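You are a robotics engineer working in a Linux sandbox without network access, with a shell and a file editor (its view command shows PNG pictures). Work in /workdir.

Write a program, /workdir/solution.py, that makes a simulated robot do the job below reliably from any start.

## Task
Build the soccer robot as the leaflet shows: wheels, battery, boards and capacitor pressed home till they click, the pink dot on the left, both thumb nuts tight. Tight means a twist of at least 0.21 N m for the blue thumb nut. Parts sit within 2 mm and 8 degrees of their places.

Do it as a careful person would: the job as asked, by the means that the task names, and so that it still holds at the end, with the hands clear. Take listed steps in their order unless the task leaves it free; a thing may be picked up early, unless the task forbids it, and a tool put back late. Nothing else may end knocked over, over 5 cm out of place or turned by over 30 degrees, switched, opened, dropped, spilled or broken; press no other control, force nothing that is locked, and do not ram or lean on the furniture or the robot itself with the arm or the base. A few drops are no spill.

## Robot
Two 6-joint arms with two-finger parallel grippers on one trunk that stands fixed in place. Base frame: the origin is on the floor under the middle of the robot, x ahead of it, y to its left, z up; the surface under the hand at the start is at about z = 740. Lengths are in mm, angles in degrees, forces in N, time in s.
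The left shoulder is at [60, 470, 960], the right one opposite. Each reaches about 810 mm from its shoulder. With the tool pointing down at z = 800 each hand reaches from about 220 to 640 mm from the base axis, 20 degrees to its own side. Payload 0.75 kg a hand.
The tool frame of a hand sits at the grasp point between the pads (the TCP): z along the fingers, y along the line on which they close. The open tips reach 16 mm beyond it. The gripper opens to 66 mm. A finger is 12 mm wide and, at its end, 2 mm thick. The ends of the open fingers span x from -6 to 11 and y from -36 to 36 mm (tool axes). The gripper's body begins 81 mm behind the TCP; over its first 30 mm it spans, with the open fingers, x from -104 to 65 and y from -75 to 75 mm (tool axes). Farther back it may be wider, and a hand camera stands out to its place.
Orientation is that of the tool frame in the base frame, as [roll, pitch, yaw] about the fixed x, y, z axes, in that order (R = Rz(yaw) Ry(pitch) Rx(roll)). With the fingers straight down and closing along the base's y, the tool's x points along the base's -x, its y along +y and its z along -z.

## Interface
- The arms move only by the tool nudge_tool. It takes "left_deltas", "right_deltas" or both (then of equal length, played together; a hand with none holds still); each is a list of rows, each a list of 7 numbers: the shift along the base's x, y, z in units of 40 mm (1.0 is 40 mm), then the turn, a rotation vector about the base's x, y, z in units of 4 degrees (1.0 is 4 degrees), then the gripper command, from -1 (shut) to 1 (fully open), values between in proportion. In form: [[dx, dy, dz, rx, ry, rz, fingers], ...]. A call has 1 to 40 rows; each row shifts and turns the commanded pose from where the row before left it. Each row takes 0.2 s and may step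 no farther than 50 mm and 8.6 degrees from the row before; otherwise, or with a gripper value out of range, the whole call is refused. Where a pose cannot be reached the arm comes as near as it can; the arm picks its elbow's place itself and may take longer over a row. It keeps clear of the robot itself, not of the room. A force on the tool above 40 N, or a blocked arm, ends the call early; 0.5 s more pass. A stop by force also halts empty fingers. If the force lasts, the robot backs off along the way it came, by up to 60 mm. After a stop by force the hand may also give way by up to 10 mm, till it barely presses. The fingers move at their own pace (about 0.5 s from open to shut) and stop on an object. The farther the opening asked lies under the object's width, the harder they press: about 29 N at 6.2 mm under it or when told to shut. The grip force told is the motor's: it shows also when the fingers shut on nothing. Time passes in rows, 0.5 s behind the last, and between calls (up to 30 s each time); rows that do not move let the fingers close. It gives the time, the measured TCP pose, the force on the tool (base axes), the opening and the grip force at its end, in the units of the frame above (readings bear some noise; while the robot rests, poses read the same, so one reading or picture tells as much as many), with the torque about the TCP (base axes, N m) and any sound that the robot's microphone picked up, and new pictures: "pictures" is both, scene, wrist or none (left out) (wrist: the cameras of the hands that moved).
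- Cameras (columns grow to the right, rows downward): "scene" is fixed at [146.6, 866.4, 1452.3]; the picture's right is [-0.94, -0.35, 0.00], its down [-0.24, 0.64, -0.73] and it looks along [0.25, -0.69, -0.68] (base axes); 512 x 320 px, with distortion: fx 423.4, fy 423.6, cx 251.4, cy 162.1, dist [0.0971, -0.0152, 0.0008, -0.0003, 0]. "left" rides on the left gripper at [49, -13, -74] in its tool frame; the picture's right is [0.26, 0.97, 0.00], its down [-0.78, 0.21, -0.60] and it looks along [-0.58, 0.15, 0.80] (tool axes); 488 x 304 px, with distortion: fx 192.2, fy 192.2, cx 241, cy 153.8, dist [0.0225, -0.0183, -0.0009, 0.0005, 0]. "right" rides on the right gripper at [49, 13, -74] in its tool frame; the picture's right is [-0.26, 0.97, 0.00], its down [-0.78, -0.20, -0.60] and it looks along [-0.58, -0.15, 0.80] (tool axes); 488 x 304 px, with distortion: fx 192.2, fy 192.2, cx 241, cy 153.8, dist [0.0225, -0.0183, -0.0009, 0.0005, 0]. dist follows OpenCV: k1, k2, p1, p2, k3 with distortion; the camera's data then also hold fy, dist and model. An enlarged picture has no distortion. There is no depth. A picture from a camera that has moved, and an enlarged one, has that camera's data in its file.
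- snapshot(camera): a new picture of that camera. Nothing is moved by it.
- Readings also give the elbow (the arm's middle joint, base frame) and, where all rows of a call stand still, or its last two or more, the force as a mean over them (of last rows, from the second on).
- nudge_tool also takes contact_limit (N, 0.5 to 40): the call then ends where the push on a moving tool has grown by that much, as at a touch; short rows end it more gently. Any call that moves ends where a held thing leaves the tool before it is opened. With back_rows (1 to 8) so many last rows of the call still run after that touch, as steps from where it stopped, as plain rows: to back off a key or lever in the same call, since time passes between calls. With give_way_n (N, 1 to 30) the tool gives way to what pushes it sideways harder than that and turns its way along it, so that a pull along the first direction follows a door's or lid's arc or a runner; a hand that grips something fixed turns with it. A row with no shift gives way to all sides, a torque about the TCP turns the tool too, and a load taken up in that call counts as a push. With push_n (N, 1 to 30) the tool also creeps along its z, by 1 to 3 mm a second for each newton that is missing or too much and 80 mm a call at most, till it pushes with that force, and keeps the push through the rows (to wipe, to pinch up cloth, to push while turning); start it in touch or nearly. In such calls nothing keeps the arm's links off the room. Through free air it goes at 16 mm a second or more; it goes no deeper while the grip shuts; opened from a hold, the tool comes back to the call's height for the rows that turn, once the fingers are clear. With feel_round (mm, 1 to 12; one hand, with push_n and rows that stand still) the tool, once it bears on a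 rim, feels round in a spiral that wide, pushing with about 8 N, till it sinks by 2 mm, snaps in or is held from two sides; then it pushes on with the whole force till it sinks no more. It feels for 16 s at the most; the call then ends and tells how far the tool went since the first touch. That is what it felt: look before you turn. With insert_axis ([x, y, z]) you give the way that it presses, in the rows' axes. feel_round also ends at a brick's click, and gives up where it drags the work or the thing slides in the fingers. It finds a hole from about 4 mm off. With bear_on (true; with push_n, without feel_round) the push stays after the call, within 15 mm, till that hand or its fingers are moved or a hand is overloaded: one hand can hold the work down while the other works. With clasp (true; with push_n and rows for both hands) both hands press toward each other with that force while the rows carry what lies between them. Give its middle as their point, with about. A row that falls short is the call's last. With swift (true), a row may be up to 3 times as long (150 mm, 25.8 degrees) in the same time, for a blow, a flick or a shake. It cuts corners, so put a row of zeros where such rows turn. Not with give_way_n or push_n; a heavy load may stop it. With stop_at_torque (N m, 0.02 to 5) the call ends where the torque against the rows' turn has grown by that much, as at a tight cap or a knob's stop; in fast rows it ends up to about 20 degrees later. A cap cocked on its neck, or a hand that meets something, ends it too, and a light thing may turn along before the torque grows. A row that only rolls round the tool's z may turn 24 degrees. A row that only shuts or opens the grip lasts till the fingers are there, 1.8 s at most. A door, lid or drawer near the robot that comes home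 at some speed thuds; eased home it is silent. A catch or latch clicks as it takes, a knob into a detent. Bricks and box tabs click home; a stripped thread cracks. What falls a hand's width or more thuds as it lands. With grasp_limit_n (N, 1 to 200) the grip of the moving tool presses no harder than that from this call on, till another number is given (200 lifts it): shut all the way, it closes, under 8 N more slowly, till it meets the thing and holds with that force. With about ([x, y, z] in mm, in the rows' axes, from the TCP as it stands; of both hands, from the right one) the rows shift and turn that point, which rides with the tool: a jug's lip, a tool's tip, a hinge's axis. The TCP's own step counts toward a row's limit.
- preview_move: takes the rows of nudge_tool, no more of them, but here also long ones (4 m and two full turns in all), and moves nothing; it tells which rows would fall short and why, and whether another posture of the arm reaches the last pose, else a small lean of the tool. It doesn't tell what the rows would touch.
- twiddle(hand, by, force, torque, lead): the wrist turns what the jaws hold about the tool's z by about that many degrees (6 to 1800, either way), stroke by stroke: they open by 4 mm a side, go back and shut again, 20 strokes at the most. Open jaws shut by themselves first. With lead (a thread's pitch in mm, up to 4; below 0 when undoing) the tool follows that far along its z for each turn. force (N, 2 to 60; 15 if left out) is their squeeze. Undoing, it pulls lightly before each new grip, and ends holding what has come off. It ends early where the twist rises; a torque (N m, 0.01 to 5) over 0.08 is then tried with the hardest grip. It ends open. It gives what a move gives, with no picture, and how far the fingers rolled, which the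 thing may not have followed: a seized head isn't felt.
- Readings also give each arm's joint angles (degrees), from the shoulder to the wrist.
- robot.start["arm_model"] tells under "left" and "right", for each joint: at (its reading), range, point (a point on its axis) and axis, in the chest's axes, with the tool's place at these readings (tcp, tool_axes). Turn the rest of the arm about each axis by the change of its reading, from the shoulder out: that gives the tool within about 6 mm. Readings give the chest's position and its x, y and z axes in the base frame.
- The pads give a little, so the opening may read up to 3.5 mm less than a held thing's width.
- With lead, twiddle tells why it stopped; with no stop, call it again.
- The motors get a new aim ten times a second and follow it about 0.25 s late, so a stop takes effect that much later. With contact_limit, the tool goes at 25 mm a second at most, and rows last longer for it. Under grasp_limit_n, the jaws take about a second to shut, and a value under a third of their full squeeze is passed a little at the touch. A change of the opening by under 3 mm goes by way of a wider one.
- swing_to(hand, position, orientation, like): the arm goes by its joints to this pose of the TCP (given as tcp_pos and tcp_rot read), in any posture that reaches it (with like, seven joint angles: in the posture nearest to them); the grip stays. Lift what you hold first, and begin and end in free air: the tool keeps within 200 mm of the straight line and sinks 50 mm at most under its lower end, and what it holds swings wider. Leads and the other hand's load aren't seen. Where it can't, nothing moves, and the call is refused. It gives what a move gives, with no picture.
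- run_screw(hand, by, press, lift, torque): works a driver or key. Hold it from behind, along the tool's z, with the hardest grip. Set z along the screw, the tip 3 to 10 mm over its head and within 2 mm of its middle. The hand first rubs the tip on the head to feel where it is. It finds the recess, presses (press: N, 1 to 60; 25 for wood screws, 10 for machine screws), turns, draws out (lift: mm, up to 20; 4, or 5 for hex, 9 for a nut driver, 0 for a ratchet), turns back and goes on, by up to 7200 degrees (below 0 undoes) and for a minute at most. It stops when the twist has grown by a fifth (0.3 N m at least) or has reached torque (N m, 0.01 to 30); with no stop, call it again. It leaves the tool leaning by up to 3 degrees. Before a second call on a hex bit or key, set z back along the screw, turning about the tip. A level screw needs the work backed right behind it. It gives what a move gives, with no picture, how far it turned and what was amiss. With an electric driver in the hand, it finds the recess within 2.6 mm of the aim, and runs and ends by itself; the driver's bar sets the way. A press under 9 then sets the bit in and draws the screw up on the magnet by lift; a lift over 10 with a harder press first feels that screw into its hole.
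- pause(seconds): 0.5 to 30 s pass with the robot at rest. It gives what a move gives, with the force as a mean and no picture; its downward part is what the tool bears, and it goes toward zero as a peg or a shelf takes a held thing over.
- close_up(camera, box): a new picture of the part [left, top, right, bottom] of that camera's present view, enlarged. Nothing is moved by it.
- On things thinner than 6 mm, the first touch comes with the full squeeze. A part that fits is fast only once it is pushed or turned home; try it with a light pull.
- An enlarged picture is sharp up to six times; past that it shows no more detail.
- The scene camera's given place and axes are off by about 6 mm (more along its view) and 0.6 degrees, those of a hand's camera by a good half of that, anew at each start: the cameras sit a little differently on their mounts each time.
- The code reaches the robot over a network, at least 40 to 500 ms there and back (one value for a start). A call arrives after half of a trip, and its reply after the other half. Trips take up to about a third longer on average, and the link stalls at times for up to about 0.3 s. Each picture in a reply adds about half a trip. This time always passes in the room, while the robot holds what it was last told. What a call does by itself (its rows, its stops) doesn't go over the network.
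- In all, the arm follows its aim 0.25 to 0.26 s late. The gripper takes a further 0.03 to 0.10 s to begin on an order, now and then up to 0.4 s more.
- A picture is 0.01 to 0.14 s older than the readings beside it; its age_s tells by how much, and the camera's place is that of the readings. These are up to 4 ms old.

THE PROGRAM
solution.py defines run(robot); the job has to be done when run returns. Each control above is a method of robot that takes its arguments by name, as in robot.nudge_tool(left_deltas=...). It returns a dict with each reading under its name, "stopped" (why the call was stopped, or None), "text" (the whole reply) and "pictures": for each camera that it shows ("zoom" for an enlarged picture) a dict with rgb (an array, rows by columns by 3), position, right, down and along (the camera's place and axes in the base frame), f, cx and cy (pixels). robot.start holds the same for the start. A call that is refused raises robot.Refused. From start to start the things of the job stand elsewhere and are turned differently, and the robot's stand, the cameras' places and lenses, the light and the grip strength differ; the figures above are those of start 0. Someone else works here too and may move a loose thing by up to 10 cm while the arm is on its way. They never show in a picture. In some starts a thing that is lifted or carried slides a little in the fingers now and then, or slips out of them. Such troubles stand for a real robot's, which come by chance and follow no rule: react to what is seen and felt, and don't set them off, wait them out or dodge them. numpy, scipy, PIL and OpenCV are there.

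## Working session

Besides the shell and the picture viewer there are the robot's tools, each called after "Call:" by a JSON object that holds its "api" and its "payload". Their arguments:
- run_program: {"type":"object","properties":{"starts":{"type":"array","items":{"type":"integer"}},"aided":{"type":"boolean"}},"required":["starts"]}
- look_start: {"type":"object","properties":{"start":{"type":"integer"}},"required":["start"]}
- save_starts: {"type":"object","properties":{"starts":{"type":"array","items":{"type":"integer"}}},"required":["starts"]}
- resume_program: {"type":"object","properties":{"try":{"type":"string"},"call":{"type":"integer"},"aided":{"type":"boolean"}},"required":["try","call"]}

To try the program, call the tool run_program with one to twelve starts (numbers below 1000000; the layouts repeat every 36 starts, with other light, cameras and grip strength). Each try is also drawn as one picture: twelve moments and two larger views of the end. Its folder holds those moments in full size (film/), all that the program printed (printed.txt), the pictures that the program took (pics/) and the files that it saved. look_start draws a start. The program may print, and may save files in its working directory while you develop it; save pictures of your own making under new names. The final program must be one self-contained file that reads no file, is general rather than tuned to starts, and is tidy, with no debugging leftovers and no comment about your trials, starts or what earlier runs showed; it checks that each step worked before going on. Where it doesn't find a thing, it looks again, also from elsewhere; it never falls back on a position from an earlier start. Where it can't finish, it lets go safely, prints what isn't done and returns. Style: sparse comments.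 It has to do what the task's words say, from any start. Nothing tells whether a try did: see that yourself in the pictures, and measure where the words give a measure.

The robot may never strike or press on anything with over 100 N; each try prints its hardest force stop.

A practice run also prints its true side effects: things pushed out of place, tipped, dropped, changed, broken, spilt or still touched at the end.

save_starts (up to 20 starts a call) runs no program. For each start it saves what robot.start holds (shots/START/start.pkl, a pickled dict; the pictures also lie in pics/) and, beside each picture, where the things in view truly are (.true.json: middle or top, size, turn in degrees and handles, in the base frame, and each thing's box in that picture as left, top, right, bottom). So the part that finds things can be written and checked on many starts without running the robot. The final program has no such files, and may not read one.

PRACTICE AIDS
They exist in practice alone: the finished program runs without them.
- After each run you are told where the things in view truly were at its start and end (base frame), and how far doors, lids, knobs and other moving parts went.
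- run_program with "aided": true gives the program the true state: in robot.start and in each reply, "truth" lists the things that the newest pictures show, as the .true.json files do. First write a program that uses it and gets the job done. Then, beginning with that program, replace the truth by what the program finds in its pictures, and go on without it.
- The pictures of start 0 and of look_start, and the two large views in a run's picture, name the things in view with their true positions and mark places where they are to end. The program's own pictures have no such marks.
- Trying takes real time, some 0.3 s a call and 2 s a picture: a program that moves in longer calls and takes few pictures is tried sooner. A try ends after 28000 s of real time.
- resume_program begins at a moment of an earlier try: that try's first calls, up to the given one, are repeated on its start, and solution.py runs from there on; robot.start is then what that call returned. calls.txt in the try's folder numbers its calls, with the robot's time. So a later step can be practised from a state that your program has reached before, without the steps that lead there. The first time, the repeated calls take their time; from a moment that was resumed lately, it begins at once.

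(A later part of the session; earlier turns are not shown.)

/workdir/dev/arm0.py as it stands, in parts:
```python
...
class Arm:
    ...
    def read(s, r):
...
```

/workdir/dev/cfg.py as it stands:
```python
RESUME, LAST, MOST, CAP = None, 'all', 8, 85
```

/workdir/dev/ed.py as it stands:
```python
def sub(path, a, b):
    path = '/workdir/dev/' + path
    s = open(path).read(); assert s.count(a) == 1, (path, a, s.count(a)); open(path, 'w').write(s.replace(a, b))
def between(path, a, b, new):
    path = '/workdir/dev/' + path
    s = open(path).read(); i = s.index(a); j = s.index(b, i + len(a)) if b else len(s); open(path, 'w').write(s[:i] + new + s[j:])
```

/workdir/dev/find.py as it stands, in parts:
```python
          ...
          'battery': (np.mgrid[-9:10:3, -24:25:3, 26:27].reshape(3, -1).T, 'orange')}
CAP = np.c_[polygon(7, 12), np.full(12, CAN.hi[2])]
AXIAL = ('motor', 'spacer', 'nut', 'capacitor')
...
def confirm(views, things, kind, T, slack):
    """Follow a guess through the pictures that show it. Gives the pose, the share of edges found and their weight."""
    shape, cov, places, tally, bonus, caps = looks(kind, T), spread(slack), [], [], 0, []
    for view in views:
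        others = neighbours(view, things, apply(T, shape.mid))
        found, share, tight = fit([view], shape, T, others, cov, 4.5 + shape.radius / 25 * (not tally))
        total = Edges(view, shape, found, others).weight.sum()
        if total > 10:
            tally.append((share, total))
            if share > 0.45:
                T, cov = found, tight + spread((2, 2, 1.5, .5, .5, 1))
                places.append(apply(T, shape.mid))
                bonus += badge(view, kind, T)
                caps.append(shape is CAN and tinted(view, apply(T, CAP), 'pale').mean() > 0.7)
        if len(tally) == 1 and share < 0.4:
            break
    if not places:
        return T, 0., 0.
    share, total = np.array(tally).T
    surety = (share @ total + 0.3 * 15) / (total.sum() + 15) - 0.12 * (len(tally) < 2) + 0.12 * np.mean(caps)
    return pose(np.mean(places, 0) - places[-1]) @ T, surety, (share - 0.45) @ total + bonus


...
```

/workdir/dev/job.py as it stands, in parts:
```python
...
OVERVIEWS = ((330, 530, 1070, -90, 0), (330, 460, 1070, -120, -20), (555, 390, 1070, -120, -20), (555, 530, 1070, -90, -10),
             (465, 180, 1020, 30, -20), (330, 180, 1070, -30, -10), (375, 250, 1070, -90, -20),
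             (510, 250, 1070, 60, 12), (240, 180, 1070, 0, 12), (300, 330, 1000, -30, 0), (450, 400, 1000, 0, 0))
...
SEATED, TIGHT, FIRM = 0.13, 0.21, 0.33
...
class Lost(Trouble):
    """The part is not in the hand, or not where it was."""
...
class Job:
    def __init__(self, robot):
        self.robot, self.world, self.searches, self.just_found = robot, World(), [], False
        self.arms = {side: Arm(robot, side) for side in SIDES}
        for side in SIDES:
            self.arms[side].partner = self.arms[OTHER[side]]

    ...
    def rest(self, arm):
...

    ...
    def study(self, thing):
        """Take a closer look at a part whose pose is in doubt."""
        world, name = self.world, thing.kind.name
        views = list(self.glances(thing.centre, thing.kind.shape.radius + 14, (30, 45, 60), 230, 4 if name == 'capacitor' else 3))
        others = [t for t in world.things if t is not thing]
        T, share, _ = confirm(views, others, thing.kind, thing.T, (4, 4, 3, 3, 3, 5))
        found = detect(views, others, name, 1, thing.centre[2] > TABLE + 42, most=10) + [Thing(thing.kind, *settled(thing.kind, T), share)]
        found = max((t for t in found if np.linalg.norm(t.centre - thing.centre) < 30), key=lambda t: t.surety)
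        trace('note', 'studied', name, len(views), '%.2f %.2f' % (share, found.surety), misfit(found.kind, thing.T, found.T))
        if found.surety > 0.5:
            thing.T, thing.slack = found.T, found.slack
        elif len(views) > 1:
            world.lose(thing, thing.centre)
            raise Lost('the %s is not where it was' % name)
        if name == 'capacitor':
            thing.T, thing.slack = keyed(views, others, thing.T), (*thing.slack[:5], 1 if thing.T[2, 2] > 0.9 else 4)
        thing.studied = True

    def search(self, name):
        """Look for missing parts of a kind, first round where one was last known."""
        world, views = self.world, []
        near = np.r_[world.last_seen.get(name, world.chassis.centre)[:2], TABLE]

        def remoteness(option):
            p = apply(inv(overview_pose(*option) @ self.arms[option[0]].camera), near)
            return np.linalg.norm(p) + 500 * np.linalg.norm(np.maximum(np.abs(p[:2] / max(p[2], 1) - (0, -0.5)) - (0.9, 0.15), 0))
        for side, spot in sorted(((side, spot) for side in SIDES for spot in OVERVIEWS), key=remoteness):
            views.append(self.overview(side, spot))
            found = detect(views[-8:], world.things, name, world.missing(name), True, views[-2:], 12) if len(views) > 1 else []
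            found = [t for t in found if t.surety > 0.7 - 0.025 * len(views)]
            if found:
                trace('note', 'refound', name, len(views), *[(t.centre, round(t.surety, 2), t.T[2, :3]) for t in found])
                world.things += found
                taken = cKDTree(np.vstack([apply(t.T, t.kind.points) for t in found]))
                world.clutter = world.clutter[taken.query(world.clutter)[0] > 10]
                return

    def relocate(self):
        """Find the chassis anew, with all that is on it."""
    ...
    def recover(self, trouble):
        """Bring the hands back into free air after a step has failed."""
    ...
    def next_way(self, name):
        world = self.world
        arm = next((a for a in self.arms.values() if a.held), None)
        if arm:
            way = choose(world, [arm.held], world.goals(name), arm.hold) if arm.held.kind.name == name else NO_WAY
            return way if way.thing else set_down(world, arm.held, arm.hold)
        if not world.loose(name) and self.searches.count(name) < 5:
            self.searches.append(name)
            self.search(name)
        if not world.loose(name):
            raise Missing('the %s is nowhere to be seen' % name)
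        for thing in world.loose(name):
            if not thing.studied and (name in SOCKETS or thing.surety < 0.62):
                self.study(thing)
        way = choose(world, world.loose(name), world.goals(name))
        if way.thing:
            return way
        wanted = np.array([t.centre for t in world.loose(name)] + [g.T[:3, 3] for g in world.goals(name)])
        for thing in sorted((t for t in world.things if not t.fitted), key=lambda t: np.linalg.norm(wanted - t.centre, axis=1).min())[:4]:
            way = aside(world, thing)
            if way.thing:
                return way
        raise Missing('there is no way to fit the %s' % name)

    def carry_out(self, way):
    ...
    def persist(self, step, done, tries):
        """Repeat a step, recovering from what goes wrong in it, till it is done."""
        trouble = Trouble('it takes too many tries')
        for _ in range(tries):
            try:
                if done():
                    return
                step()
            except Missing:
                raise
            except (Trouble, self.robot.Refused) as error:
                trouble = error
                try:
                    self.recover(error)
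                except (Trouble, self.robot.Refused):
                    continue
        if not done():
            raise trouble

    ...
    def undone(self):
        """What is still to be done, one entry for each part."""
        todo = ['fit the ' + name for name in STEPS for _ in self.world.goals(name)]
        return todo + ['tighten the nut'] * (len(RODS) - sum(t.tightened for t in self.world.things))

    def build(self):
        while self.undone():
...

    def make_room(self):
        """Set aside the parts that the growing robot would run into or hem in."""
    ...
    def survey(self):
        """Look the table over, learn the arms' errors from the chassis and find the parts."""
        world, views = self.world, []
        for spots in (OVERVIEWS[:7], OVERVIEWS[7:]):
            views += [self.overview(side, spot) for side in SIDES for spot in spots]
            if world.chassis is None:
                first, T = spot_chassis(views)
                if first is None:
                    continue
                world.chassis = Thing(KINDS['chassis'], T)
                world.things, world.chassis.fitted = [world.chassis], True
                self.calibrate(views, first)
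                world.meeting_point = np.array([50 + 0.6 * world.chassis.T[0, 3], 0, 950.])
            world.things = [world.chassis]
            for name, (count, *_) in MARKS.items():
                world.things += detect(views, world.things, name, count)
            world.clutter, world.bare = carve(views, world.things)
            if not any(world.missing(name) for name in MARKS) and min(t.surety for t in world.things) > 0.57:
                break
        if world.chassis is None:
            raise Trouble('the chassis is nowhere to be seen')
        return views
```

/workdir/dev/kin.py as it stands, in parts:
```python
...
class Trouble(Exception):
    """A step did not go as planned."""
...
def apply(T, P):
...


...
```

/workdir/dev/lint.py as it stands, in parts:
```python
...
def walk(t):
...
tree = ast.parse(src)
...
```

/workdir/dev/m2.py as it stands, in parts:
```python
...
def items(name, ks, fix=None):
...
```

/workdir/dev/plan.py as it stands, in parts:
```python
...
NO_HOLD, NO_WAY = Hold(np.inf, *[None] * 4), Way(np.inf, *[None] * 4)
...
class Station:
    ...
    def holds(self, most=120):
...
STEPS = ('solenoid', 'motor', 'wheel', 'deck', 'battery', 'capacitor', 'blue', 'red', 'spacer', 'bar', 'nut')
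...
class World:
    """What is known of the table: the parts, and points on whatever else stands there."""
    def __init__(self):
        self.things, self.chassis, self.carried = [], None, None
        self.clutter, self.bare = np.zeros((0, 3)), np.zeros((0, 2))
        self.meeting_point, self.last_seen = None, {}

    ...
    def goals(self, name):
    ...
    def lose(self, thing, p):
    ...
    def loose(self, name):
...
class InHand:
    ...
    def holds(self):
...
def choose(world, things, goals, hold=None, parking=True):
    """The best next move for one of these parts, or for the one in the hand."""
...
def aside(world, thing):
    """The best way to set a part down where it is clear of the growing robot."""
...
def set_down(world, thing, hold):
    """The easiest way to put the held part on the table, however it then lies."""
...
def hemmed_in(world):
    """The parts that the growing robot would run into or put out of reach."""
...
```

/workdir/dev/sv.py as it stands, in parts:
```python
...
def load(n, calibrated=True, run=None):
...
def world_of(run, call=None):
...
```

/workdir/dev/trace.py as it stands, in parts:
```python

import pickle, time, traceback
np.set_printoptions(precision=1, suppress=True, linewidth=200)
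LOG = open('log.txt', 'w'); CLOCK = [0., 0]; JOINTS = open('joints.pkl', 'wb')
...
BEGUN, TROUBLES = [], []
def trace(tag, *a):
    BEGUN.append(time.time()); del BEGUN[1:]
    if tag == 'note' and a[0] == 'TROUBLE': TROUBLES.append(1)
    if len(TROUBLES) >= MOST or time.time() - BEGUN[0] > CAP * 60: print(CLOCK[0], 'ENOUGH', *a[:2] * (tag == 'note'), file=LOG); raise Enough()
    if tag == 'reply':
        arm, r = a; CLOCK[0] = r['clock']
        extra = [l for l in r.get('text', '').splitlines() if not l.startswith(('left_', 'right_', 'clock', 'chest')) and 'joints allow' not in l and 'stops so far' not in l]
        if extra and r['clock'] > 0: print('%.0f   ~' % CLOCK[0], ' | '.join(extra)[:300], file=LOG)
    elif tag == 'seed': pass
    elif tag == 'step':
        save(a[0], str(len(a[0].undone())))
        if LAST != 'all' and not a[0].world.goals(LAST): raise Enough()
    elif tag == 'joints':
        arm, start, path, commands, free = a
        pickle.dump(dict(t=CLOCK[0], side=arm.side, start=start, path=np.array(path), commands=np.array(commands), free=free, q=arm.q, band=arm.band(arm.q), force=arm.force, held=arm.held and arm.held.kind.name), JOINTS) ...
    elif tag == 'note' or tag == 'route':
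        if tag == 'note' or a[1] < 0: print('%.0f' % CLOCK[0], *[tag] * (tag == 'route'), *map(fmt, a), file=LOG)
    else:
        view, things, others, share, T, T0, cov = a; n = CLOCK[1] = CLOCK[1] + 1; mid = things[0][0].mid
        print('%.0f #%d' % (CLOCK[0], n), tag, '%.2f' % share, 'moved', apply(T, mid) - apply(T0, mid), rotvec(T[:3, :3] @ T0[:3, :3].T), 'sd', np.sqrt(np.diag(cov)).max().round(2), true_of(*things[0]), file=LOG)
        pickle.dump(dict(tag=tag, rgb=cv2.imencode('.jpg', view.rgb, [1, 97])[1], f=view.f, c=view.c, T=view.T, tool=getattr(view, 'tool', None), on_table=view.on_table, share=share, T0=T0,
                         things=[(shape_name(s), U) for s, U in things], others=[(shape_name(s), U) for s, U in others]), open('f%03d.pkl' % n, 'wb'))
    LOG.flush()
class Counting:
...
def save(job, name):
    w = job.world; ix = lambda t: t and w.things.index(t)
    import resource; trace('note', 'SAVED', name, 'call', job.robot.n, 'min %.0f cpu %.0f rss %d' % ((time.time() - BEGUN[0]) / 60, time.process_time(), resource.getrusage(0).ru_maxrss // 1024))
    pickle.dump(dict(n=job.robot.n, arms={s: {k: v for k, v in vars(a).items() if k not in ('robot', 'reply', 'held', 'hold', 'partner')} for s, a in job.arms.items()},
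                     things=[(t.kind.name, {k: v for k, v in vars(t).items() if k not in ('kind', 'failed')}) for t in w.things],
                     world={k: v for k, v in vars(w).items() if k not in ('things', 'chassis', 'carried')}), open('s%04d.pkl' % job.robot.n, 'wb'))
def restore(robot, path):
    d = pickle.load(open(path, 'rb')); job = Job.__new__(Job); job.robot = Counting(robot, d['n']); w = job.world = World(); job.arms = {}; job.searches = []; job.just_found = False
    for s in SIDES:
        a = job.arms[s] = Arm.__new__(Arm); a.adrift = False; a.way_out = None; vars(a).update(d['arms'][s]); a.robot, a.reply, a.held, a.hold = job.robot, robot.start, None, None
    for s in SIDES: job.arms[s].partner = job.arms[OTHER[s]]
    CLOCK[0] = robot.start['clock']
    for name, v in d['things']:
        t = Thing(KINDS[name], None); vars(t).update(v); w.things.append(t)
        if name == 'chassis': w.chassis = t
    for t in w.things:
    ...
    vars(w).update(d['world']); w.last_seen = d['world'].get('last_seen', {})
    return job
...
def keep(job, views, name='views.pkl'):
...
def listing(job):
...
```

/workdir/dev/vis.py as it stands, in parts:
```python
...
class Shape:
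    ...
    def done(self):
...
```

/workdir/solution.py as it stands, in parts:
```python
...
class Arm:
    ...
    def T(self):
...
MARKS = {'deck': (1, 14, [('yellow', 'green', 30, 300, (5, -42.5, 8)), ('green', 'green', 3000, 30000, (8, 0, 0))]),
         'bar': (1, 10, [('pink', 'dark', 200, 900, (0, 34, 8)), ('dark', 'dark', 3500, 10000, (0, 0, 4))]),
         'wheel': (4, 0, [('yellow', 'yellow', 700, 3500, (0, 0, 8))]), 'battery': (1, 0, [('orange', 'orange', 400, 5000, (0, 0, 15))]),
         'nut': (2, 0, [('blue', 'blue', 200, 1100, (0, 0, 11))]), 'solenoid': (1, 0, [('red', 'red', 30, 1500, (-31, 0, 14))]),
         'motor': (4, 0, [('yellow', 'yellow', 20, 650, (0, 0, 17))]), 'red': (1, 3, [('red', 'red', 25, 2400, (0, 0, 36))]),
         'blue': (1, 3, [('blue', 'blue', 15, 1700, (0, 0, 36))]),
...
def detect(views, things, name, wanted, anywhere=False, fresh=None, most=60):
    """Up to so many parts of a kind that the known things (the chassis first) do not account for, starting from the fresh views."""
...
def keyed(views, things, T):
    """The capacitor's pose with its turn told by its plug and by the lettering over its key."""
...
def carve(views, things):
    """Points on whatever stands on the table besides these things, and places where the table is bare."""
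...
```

View /workdir/runs/043_start85/film.png

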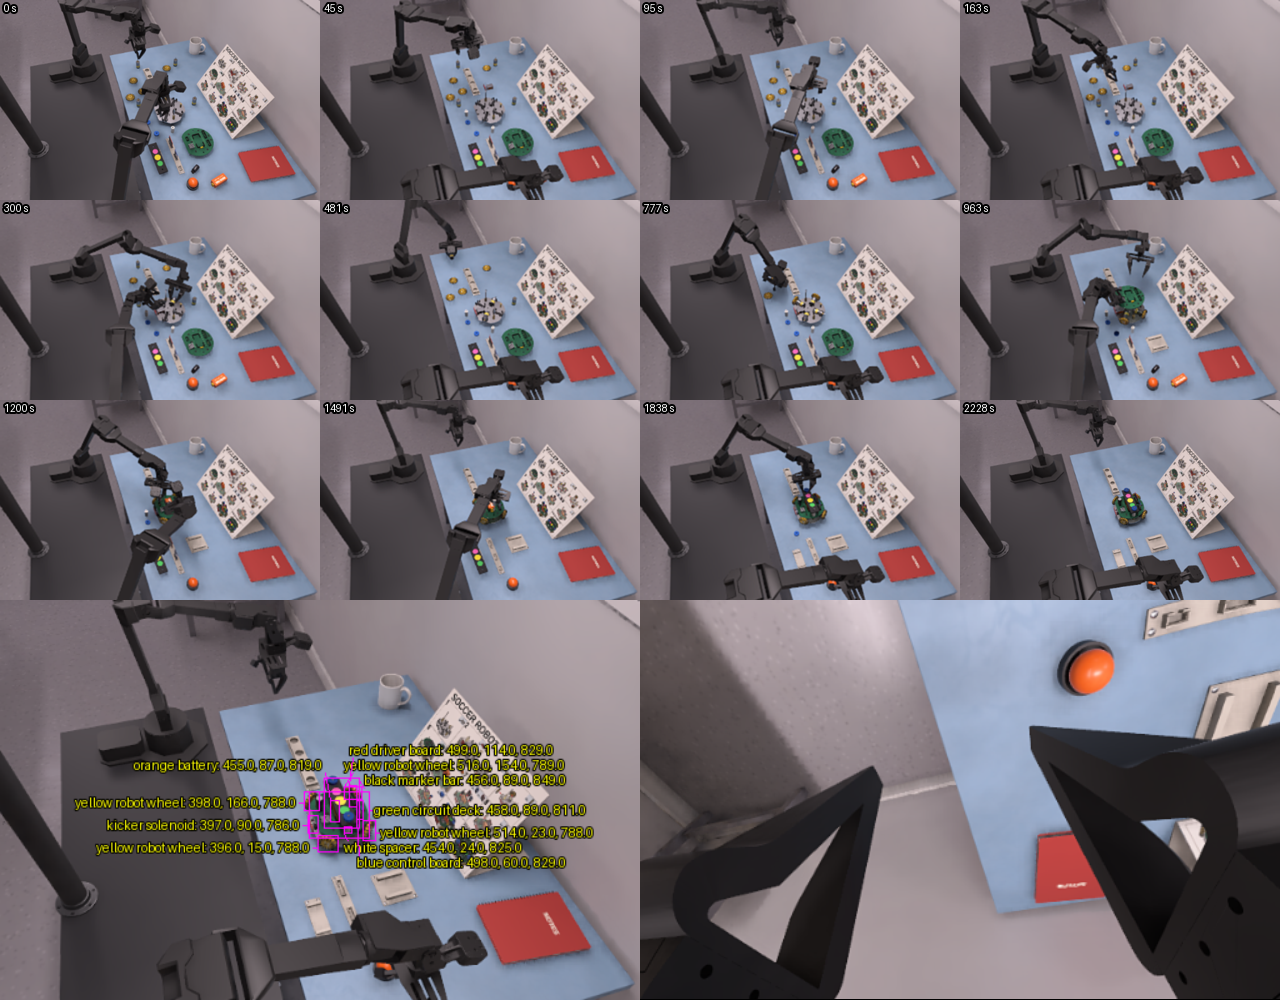

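```bash
cd /workdir/dev; cat > x.py <<'E'
from ed import *
sub('find.py', "CAP = np.c_[", "LID = np.c_[")
sub('find.py', "apply(T, CAP)", "apply(T, LID)")
sub('job.py', """        self.robot, self.world, self.searches, self.just_found = robot, World(), [], False
""", """        self.robot, self.world, self.searches, self.just_found = robot, World(), [], False
        self.troubles = Trouble, robot.Refused, ValueError
""")
sub('job.py', """            except (Trouble, self.robot.Refused) as error:
                trouble = error
                try:
                    self.recover(error)
                except (Trouble, self.robot.Refused):
                    continue
""", """            except self.troubles as error:
                trouble = error
                with suppress(*self.troubles):
                    self.recover(error)
""")
sub('job.py', """        todo = ['fit the ' + name for name in STEPS for _ in self.world.goals(name)]
""", """        todo = ['fit the ' + name for name in STEPS for _ in (self.world.goals if self.world.chassis else goals_of)(name)]
""")
sub('job.py', """        world, views = self.world, []
        for spots in (OVERVIEWS[:7]""", """        world, views = self.world, []
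        world.chassis, world.things = None, []
        for spots in (OVERVIEWS[:7]""")
sub('job.py', """            raise Trouble('the chassis is nowhere to be seen')
        return views
""", """            raise Trouble('the chassis is nowhere to be seen')
        trace('surveyed', self, views)

    # ---- the whole job

    def work(self):
        self.persist(self.survey, lambda: len(self.world.bare) > 0, 3)
        self.make_room()
        self.build()

    def put_away(self):
        \"\"\"Set down whatever a hand still holds.\"\"\"
        for arm in self.arms.values():
            if arm.held:
                self.carry_out(set_down(self.world, arm.held, arm.hold))

    def finish(self):
        \"\"\"Empty the hands and take them clear. Gives what is not done.\"\"\"
        with suppress(*self.troubles):
            self.persist(self.put_away, lambda: not self.world.carried, 4)
        for arm in 2 * list(self.arms.values()):
            with suppress(*self.troubles):
                self.rest(arm)
        return self.undone() + ['tighten the nut further' for t in self.world.things if t.tightened and t.twist < TIGHT]


def run(robot):
    job = Job(robot)
    try:
        job.work()
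    except Exception as error:
        print('Stopped:', error)
    left = job.finish()
    print('Not done: ' + ', '.join(left) if left else 'The soccer robot is built.')
""")
sub('job.py', """            arm = next((a for a in self.arms.values() if a.held), None)
            way = set_down(world, arm.held, arm.hold) if arm else aside(world, todo.pop())
            if way.thing:
                self.carry_out(way)
""", """            if world.carried:
                return self.put_away()
            thing = todo.pop()
            way = aside(world, thing) if thing in world.things else NO_WAY
            if way.thing:
                self.carry_out(way)
""")
sub('trace.py', "time.time() - BEGUN[0] > CAP * 60:", "time.time() - BEGUN[0] > T_CAP * 60 or tag == 'step' and len(glob.glob('/tmp/crash_*')) > 3:")
sub('trace.py', "import pickle, time, traceback", "import pickle, time, traceback, glob, os, sys")
sub('trace.py', "    if tag == 'note' and a[0] == 'TROUBLE': TROUBLES.append(1)\n", """    if tag == 'note' and a[0] == 'TROUBLE':
        TROUBLES.append(1)
        if not isinstance(a[1], Trouble): traceback.print_exception(a[1], file=LOG)
""")
sub('trace.py', "    elif tag == 'seed': pass\n", """    elif tag == 'seed': pass
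    elif tag == 'surveyed': save(a[0], 'survey'); keep(*a); listing(a[0])
""")
sub('trace.py', "job.searches = []; ", "job.searches = []; job.troubles = Trouble, robot.Refused, ValueError; ")
E
python3 x.py; head -16 kin.py; sed -n '/^def keep/,$p' trace.py
cat > t7.py <<'E'
def nut_truth(job):
    return ''
def run(robot):
    job = restore(robot, RESUME) if RESUME else Job(Counting(robot))
    try:
        if not RESUME: job.work()
        else:
            if not any(t.fitted for t in job.world.things[1:]): job.make_room()
            job.build()
    except Enough: LOG.flush(); return
    except Exception as e:
        traceback.print_exc(file=LOG); print(traceback.format_exc()[-100:])
        if not isinstance(e, Trouble):
            with suppress(OSError): open('/tmp/crash_%d' % time.time_ns(), 'w').close()
    with suppress(Enough):
        left = job.finish(); print(left, 'troubles', len(TROUBLES))
        trace('note', 'FINISHED', left, *['%.2f' % t.twist for t in job.world.things if t.tightened])
    LOG.flush()
E
cd ..; sed -i 's/RESUME, LAST, MOST, CAP/RESUME, LAST, MOST, T_CAP/' go; free -m; cat dev/lint.py
```

```text
import itertools
from collections import namedtuple
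from copy import copy
from functools import lru_cache

import numpy as np
import cv2
from scipy.spatial import ConvexHull, cKDTree
from scipy.spatial.transform import Rotation as Rot

X, Y, Z = np.eye(3)
DOWN = np.diag([-1., 1., -1.])


class Trouble(Exception):
    """A step did not go as planned."""
def keep(job, views, name='views.pkl'):
    pickle.dump(dict(views=[dict(rgb=cv2.imencode('.jpg', v.rgb, [1, 97])[1], f=v.f, c=v.c, q=v.q, side=v.arm.side, width=v.width) for v in views], n=job.robot.n), open(name, 'wb'))
def listing(job):
    trace('note', 'THINGS', *['%s %d@%d,%d,%d' % (t.kind.name, 100 * t.surety, *t.centre) for t in job.world.things], 'clutter', len(job.world.clutter))
               total        used        free      shared  buff/cache   available
Mem:            3984         339        3660          13         217        3645
Swap:              0           0           0
import ast, builtins, symtable, sys, re
src = open(sys.argv[1]).read(); top = symtable.symtable(src, 'x', 'exec')
defined = {s.get_name() for s in top.get_symbols() if s.is_assigned() or s.is_imported() or s.is_namespace()} | set(dir(builtins))
def walk(t):
    for s in t.get_symbols():
        if s.is_global() and s.is_referenced() and s.get_name() not in defined: print('undefined', s.get_name(), 'in', t.get_name())
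    for c in t.get_children(): walk(c)
walk(top)
tree = ast.parse(src)
names = [n.name for n in ast.walk(tree) if isinstance(n, (ast.FunctionDef, ast.ClassDef))] + [t.id for n in tree.body if isinstance(n, ast.Assign) for t in ast.walk(n.targets[0]) if isinstance(t, ast.Name)]
print('unused:', [n for n in names if len(re.findall(r'\b%s\b' % n, src)) < 2 and not n.startswith('__')])
methods = {n.name for n in ast.walk(tree) if isinstance(n, ast.FunctionDef)} | {n.attr for n in ast.walk(tree) if isinstance(n, ast.Attribute) and isinstance(n.ctx, ast.Store)}
print('unknown attrs:', {n.attr for n in ast.walk(tree) if isinstance(n, ast.Attribute) and isinstance(n.value, ast.Name) and n.value.id in ('self', 'arm', 'world', 'thing', 'watcher', 'taker', 'giver', 'job') and n.attr not in methods})
```

```bash
cd /workdir; for f in runs/03[6-9]_*/log.txt runs/04*/log.txt; do awk -v f=$f '$2=="WAY"{k=$3; n=0} $2=="studied"{print "studied", $3, $5, $6} $3=="find" && n<2 && k!=""{n++; print "find", k, $4}' $f; done | awk '{key=$1" "$2; v=($1=="find")?$3:$4; a[key]=a[key]" "v} END{for(k in a) print k, a[k]}' | python3 -c "
import sys
for l in sys.stdin:
    p=l.split(); v=sorted(map(float,p[2:])); print(p[0],p[1],len(v),v[:7],'med',v[len(v)//2])"; W=150 ./tl 043_start85 1134 1230 "near\|down\|sight" | head -40
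```

```text
find wheel 91 [0.6, 0.66, 0.67, 0.68, 0.73, 0.73, 0.74] med 0.84
find motor 176 [0.73, 0.76, 0.76, 0.76, 0.77, 0.78, 0.78] med 0.91
find bar 8 [0.92, 0.93, 0.95, 0.95, 0.97, 1.0, 1.0] med 0.97
studied capacitor 5 [0.0, 0.0, 0.56, 0.59, 0.61] med 0.56
studied blue 2 [0.92, 0.92] med 0.92
find solenoid 56 [0.74, 0.75, 0.75, 0.76, 0.78, 0.8, 0.8] med 0.89
studied red 2 [0.73, 0.89] med 0.89
find nut 16 [0.66, 0.73, 0.74, 0.76, 0.76, 0.91, 0.91] med 0.93
find deck 26 [0.8, 0.8, 0.8, 0.81, 0.83, 0.84, 0.85] med 0.89
studied wheel 1 [0.81] med 0.81
find red 8 [0.8, 0.82, 0.85, 0.87, 0.89, 0.9, 0.95] med 0.89
find battery 10 [0.75, 0.76, 0.77, 0.78, 0.79, 0.8, 0.88] med 0.8
find blue 8 [0.82, 0.82, 0.85, 0.87, 0.9, 0.9, 0.93] med 0.9
find spacer 22 [0.76, 0.77, 0.81, 0.82, 0.82, 0.82, 0.87] med 0.94
find capacitor 21 [0.0, 0.11, 0.15, 0.28, 0.36, 0.68, 0.74] med 0.77
1134 studied capacitor 4 0.42 0.56 [0.5 -0.5 -0.1 0.2 1. -0.1]
1134 keyed 210 -2.9 -25.2
1134 WAY capacitor right 7.0 None left [-0.9 0.5 0 7.4 -4.3 39. ]
1146 #270 find 0.86 [-0.2 0.8 0.7] [-0.8 0 -0.3] sd 1.75 
1147 #271 find 0.82 [0.2 0.1 0.1] [-1. 0.1 -0.2] sd 1.17 
1150 gripped capacitor 20.4 22 [-3.4 -1.4 -1. -0.1 0.3 -0.3]
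1152 #272 find 0.69 [1.2 0.7 1. ] [1.3 -1. -0.4] sd 1.2 
1152 WAY capacitor right 6.8 None left [-0.9 0.5 0 6.9 -4.3 41.4]
1168 #273 find 0.68 [-0.3 0.2 -0.3] [1.1 0.3 -0.3] sd 1.72 
1168 #274 meet 0.61 [-0.1 -0.8 0.2] [-1.2 -0.5 -1.9] sd 0.57 
1170 #275 meet 0.63 [0.4 0.3 0.1] [0.2 -0.1 0 ] sd 0.4 
1174 taken 20.4 22 [-0.6 -0.4 0.5 0.1 -0.1 -0.3]
1186 #276 find 0.90 [0.5 0.2 0 ] [-0.1 -0.9 1.7] sd 1.01 
1186 WAY capacitor left 0.0 True None [0 0 -1. -1.4 -2.4 45. ]
1192 #278 find 0.74 [-0.1 0.1 -0.1] [-0.2 0.2 -0.8] sd 2.37 
1192 aim [-0.9 -0.4 -21.5 0.5 -1. 1.2] [0.4 0.7 1.3 0.7 0.7 3.4]
1192 watch 10 1.0 (np.float64(2.0), np.float64(0.6), array([-24., 210., -124.]))
1200 #280 find 0.75 [0 0 0.1] [-0.1 0.1 1. ] sd 2.28 
1200 #282 find 0.82 [-2.7 0.9 -4.3] [2.1 -1.2 -0.6] sd 3.14 
1200 news [-2.7 0.9 -4.3 2.1 -1.2 -0.6] 23.0 [-0.4 -0.7 -1.6 0.7 -0.1 -1.1]
1200 aim [0.5 1.1 -18.3 -0.3 -0.7 1.2] [0.3 0.4 0.4 0.6 0.5 2.5]
1202 #284 find 0.75 [0.3 0.8 1.6] [-0.3 0.3 -2.6] sd 2.91 
1202 #286 find 0.87 [-0.9 0.3 -1.3] [1.9 -1.4 1.1] sd 3.3 
1202 news [-0.9 0.3 -1.3 1.9 -1.4 1.1] 4.7 [-0.1 -0.2 -0.8 0.7 -0.4 0.9]
1202 aim [-0.1 -1.7 -12.3 -0.6 -0.4 2.3] [0.3 0.4 0.4 0.9 0.5 2.7]
1214 rocked 5.9 [-0.6 0.4 0 0.2 0.1 0 ] [-5.7 6. 7.2] 
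1216 #288 find 0.65 [0 0.2 0.3] [0 0.1 0 ] sd 5.1 
1216 #290 find 0.83 [-0.1 -0.1 -0.3] [1.2 -0.6 0 ] sd 4.98 
1216 news [-0.1 -0.1 -0.3 1.2 -0.6 0 ] 0.4 [0 0.1 -0.3 0.7 -0.3 0.1]
1216 aim [0.2 0 0 -0.7 0.4 -0.3] [0.3 0.6 0.4 1.2 0.7 5. ]
1216 left 5.2 [0.1 -0.3 0 -0.7 0.4 -0.3] [3.5 -2.7 11.1] 
1221 ~ heard: snap
1226 #292 find 0.96 [-0.3 1.3 0.1] [-0.2 0.3 0 ] sd 3.0 
1226 after [-0.3 1.3 0.1 -0.2 0.3 0 ] [0.3 1.2 0.7 1.1 0.6 3. ]
1226 SAVED 9 call 740 min 37 cpu 145 rss 470
```

```bash
cd /workdir/dev; cat > x.py <<'E'
from ed import *
sub('kin.py', "from copy import copy\n", "from contextlib import suppress\nfrom copy import copy\n")
between('job.py', "        if found.surety > 0.5:\n            thing.T, thing.slack = found.T", "\n    def search(", """        if found.surety > 0.5:
            thing.T, thing.slack = found.T, found.slack
        if name == 'capacitor':
            thing.T, thing.slack = keyed(views, others, thing.T), (*thing.slack[:5], 1 if thing.T[2, 2] > 0.9 else 4)
        thing.studied = True
        if found.surety <= 0.5 and len(views) > 1:
            world.lose(thing, thing.centre)
            world.doubted[name] = [thing] * (found.surety > 0.3)
            raise Lost('the %s is not where it was' % name)
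""")
sub('job.py', """        \"\"\"Look for missing parts of a kind, first round where one was last known.\"\"\"
        world, views = self.world, []
""", """        \"\"\"Look for missing parts of a kind, first round where one was last known. A doubtful sighting counts only if there is no other.\"\"\"
        world, views, doubted = self.world, [], self.world.doubted.pop(name, [])
""")
sub('job.py', "detect(views[-8:], world.things, name,", "detect(views[-8:], world.things + doubted, name,")
sub('job.py', """                world.clutter = world.clutter[taken.query(world.clutter)[0] > 10]
                return
""", """                world.clutter = world.clutter[taken.query(world.clutter)[0] > 10]
                return
        world.things += doubted
""")
sub('plan.py', "self.meeting_point, self.last_seen = None, {}", "self.meeting_point, self.last_seen, self.doubted = None, {}, {}")
sub('trace.py', "if k not in ('things', 'chassis', 'carried')}), open", "if k not in ('things', 'chassis', 'carried', 'doubted')}), open")
E
python3 x.py; cd ..; cat >> dev/lint.py <<'E'
print('twice:', [n for n in set(t for t in [x.name for x in tree.body if isinstance(x, (ast.FunctionDef, ast.ClassDef))] + [t.id for n in tree.body if isinstance(n, ast.Assign) for t in ast.walk(n.targets[0]) if isinstance(t, ast.Name)]) if ([x.name for x in tree.body if isinstance(x, (ast.FunctionDef, ast.ClassDef))] + [t.id for k in tree.body if isinstance(k, ast.Assign) for t in ast.walk(k.targets[0]) if isinstance(t, ast.Name)]).count(n) > 1])
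E
CAP=115 MOST=9 ./go all; python3 dev/lint.py solution.py; cat > dev/smoke.py <<'E'
import os, sys
os.makedirs('/tmp/smoke', exist_ok=True); os.chdir('/tmp/smoke')
src = open('/workdir/dev/sv.py').read().split('\n', 1)[1]
import pickle, glob
exec(compile(open('/workdir/solution.py').read(), 'solution.py', 'exec')); exec(src)
views, C = load(43, run='042'); w = world_of('042_start43'); w.things = [w.chassis]
for name, (count, *_) in MARKS.items(): w.things += detect(views, w.things, name, count)
w.clutter, w.bare = carve(views, w.things)
print([(t.kind.name, round(t.surety, 2)) for t in w.things], hemmed_in(w), choose(w, w.loose('motor'), w.goals('motor')).cost)
E
./py dev/smoke.py; grep -n "TABLE\b.*=" dev/parts.py | head -3
```

```text
unused: ['overlay']
unknown attrs: set()
twice: ['run']
[('chassis', 1.0), ('deck', np.float64(0.91)), ('bar', np.float64(0.92)), ('wheel', np.float64(0.96)), ('wheel', np.float64(0.95)), ('wheel', np.float64(0.95)), ('wheel', np.float64(0.93)), ('battery', np.float64(0.83)), ('nut', np.float64(0.83)), ('nut', np.float64(0.79)), ('solenoid', np.float64(0.84)), ('motor', np.float64(0.85)), ('motor', np.float64(0.85)), ('motor', np.float64(0.79)), ('motor', np.float64(0.78)), ('red', np.float64(0.77)), ('blue', np.float64(0.8)), ('spacer', np.float64(0.88)), ('spacer', np.float64(0.87)), ('capacitor', np.float64(0.68))] [] 1.0313952006533964
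5:TABLE = 740.
```

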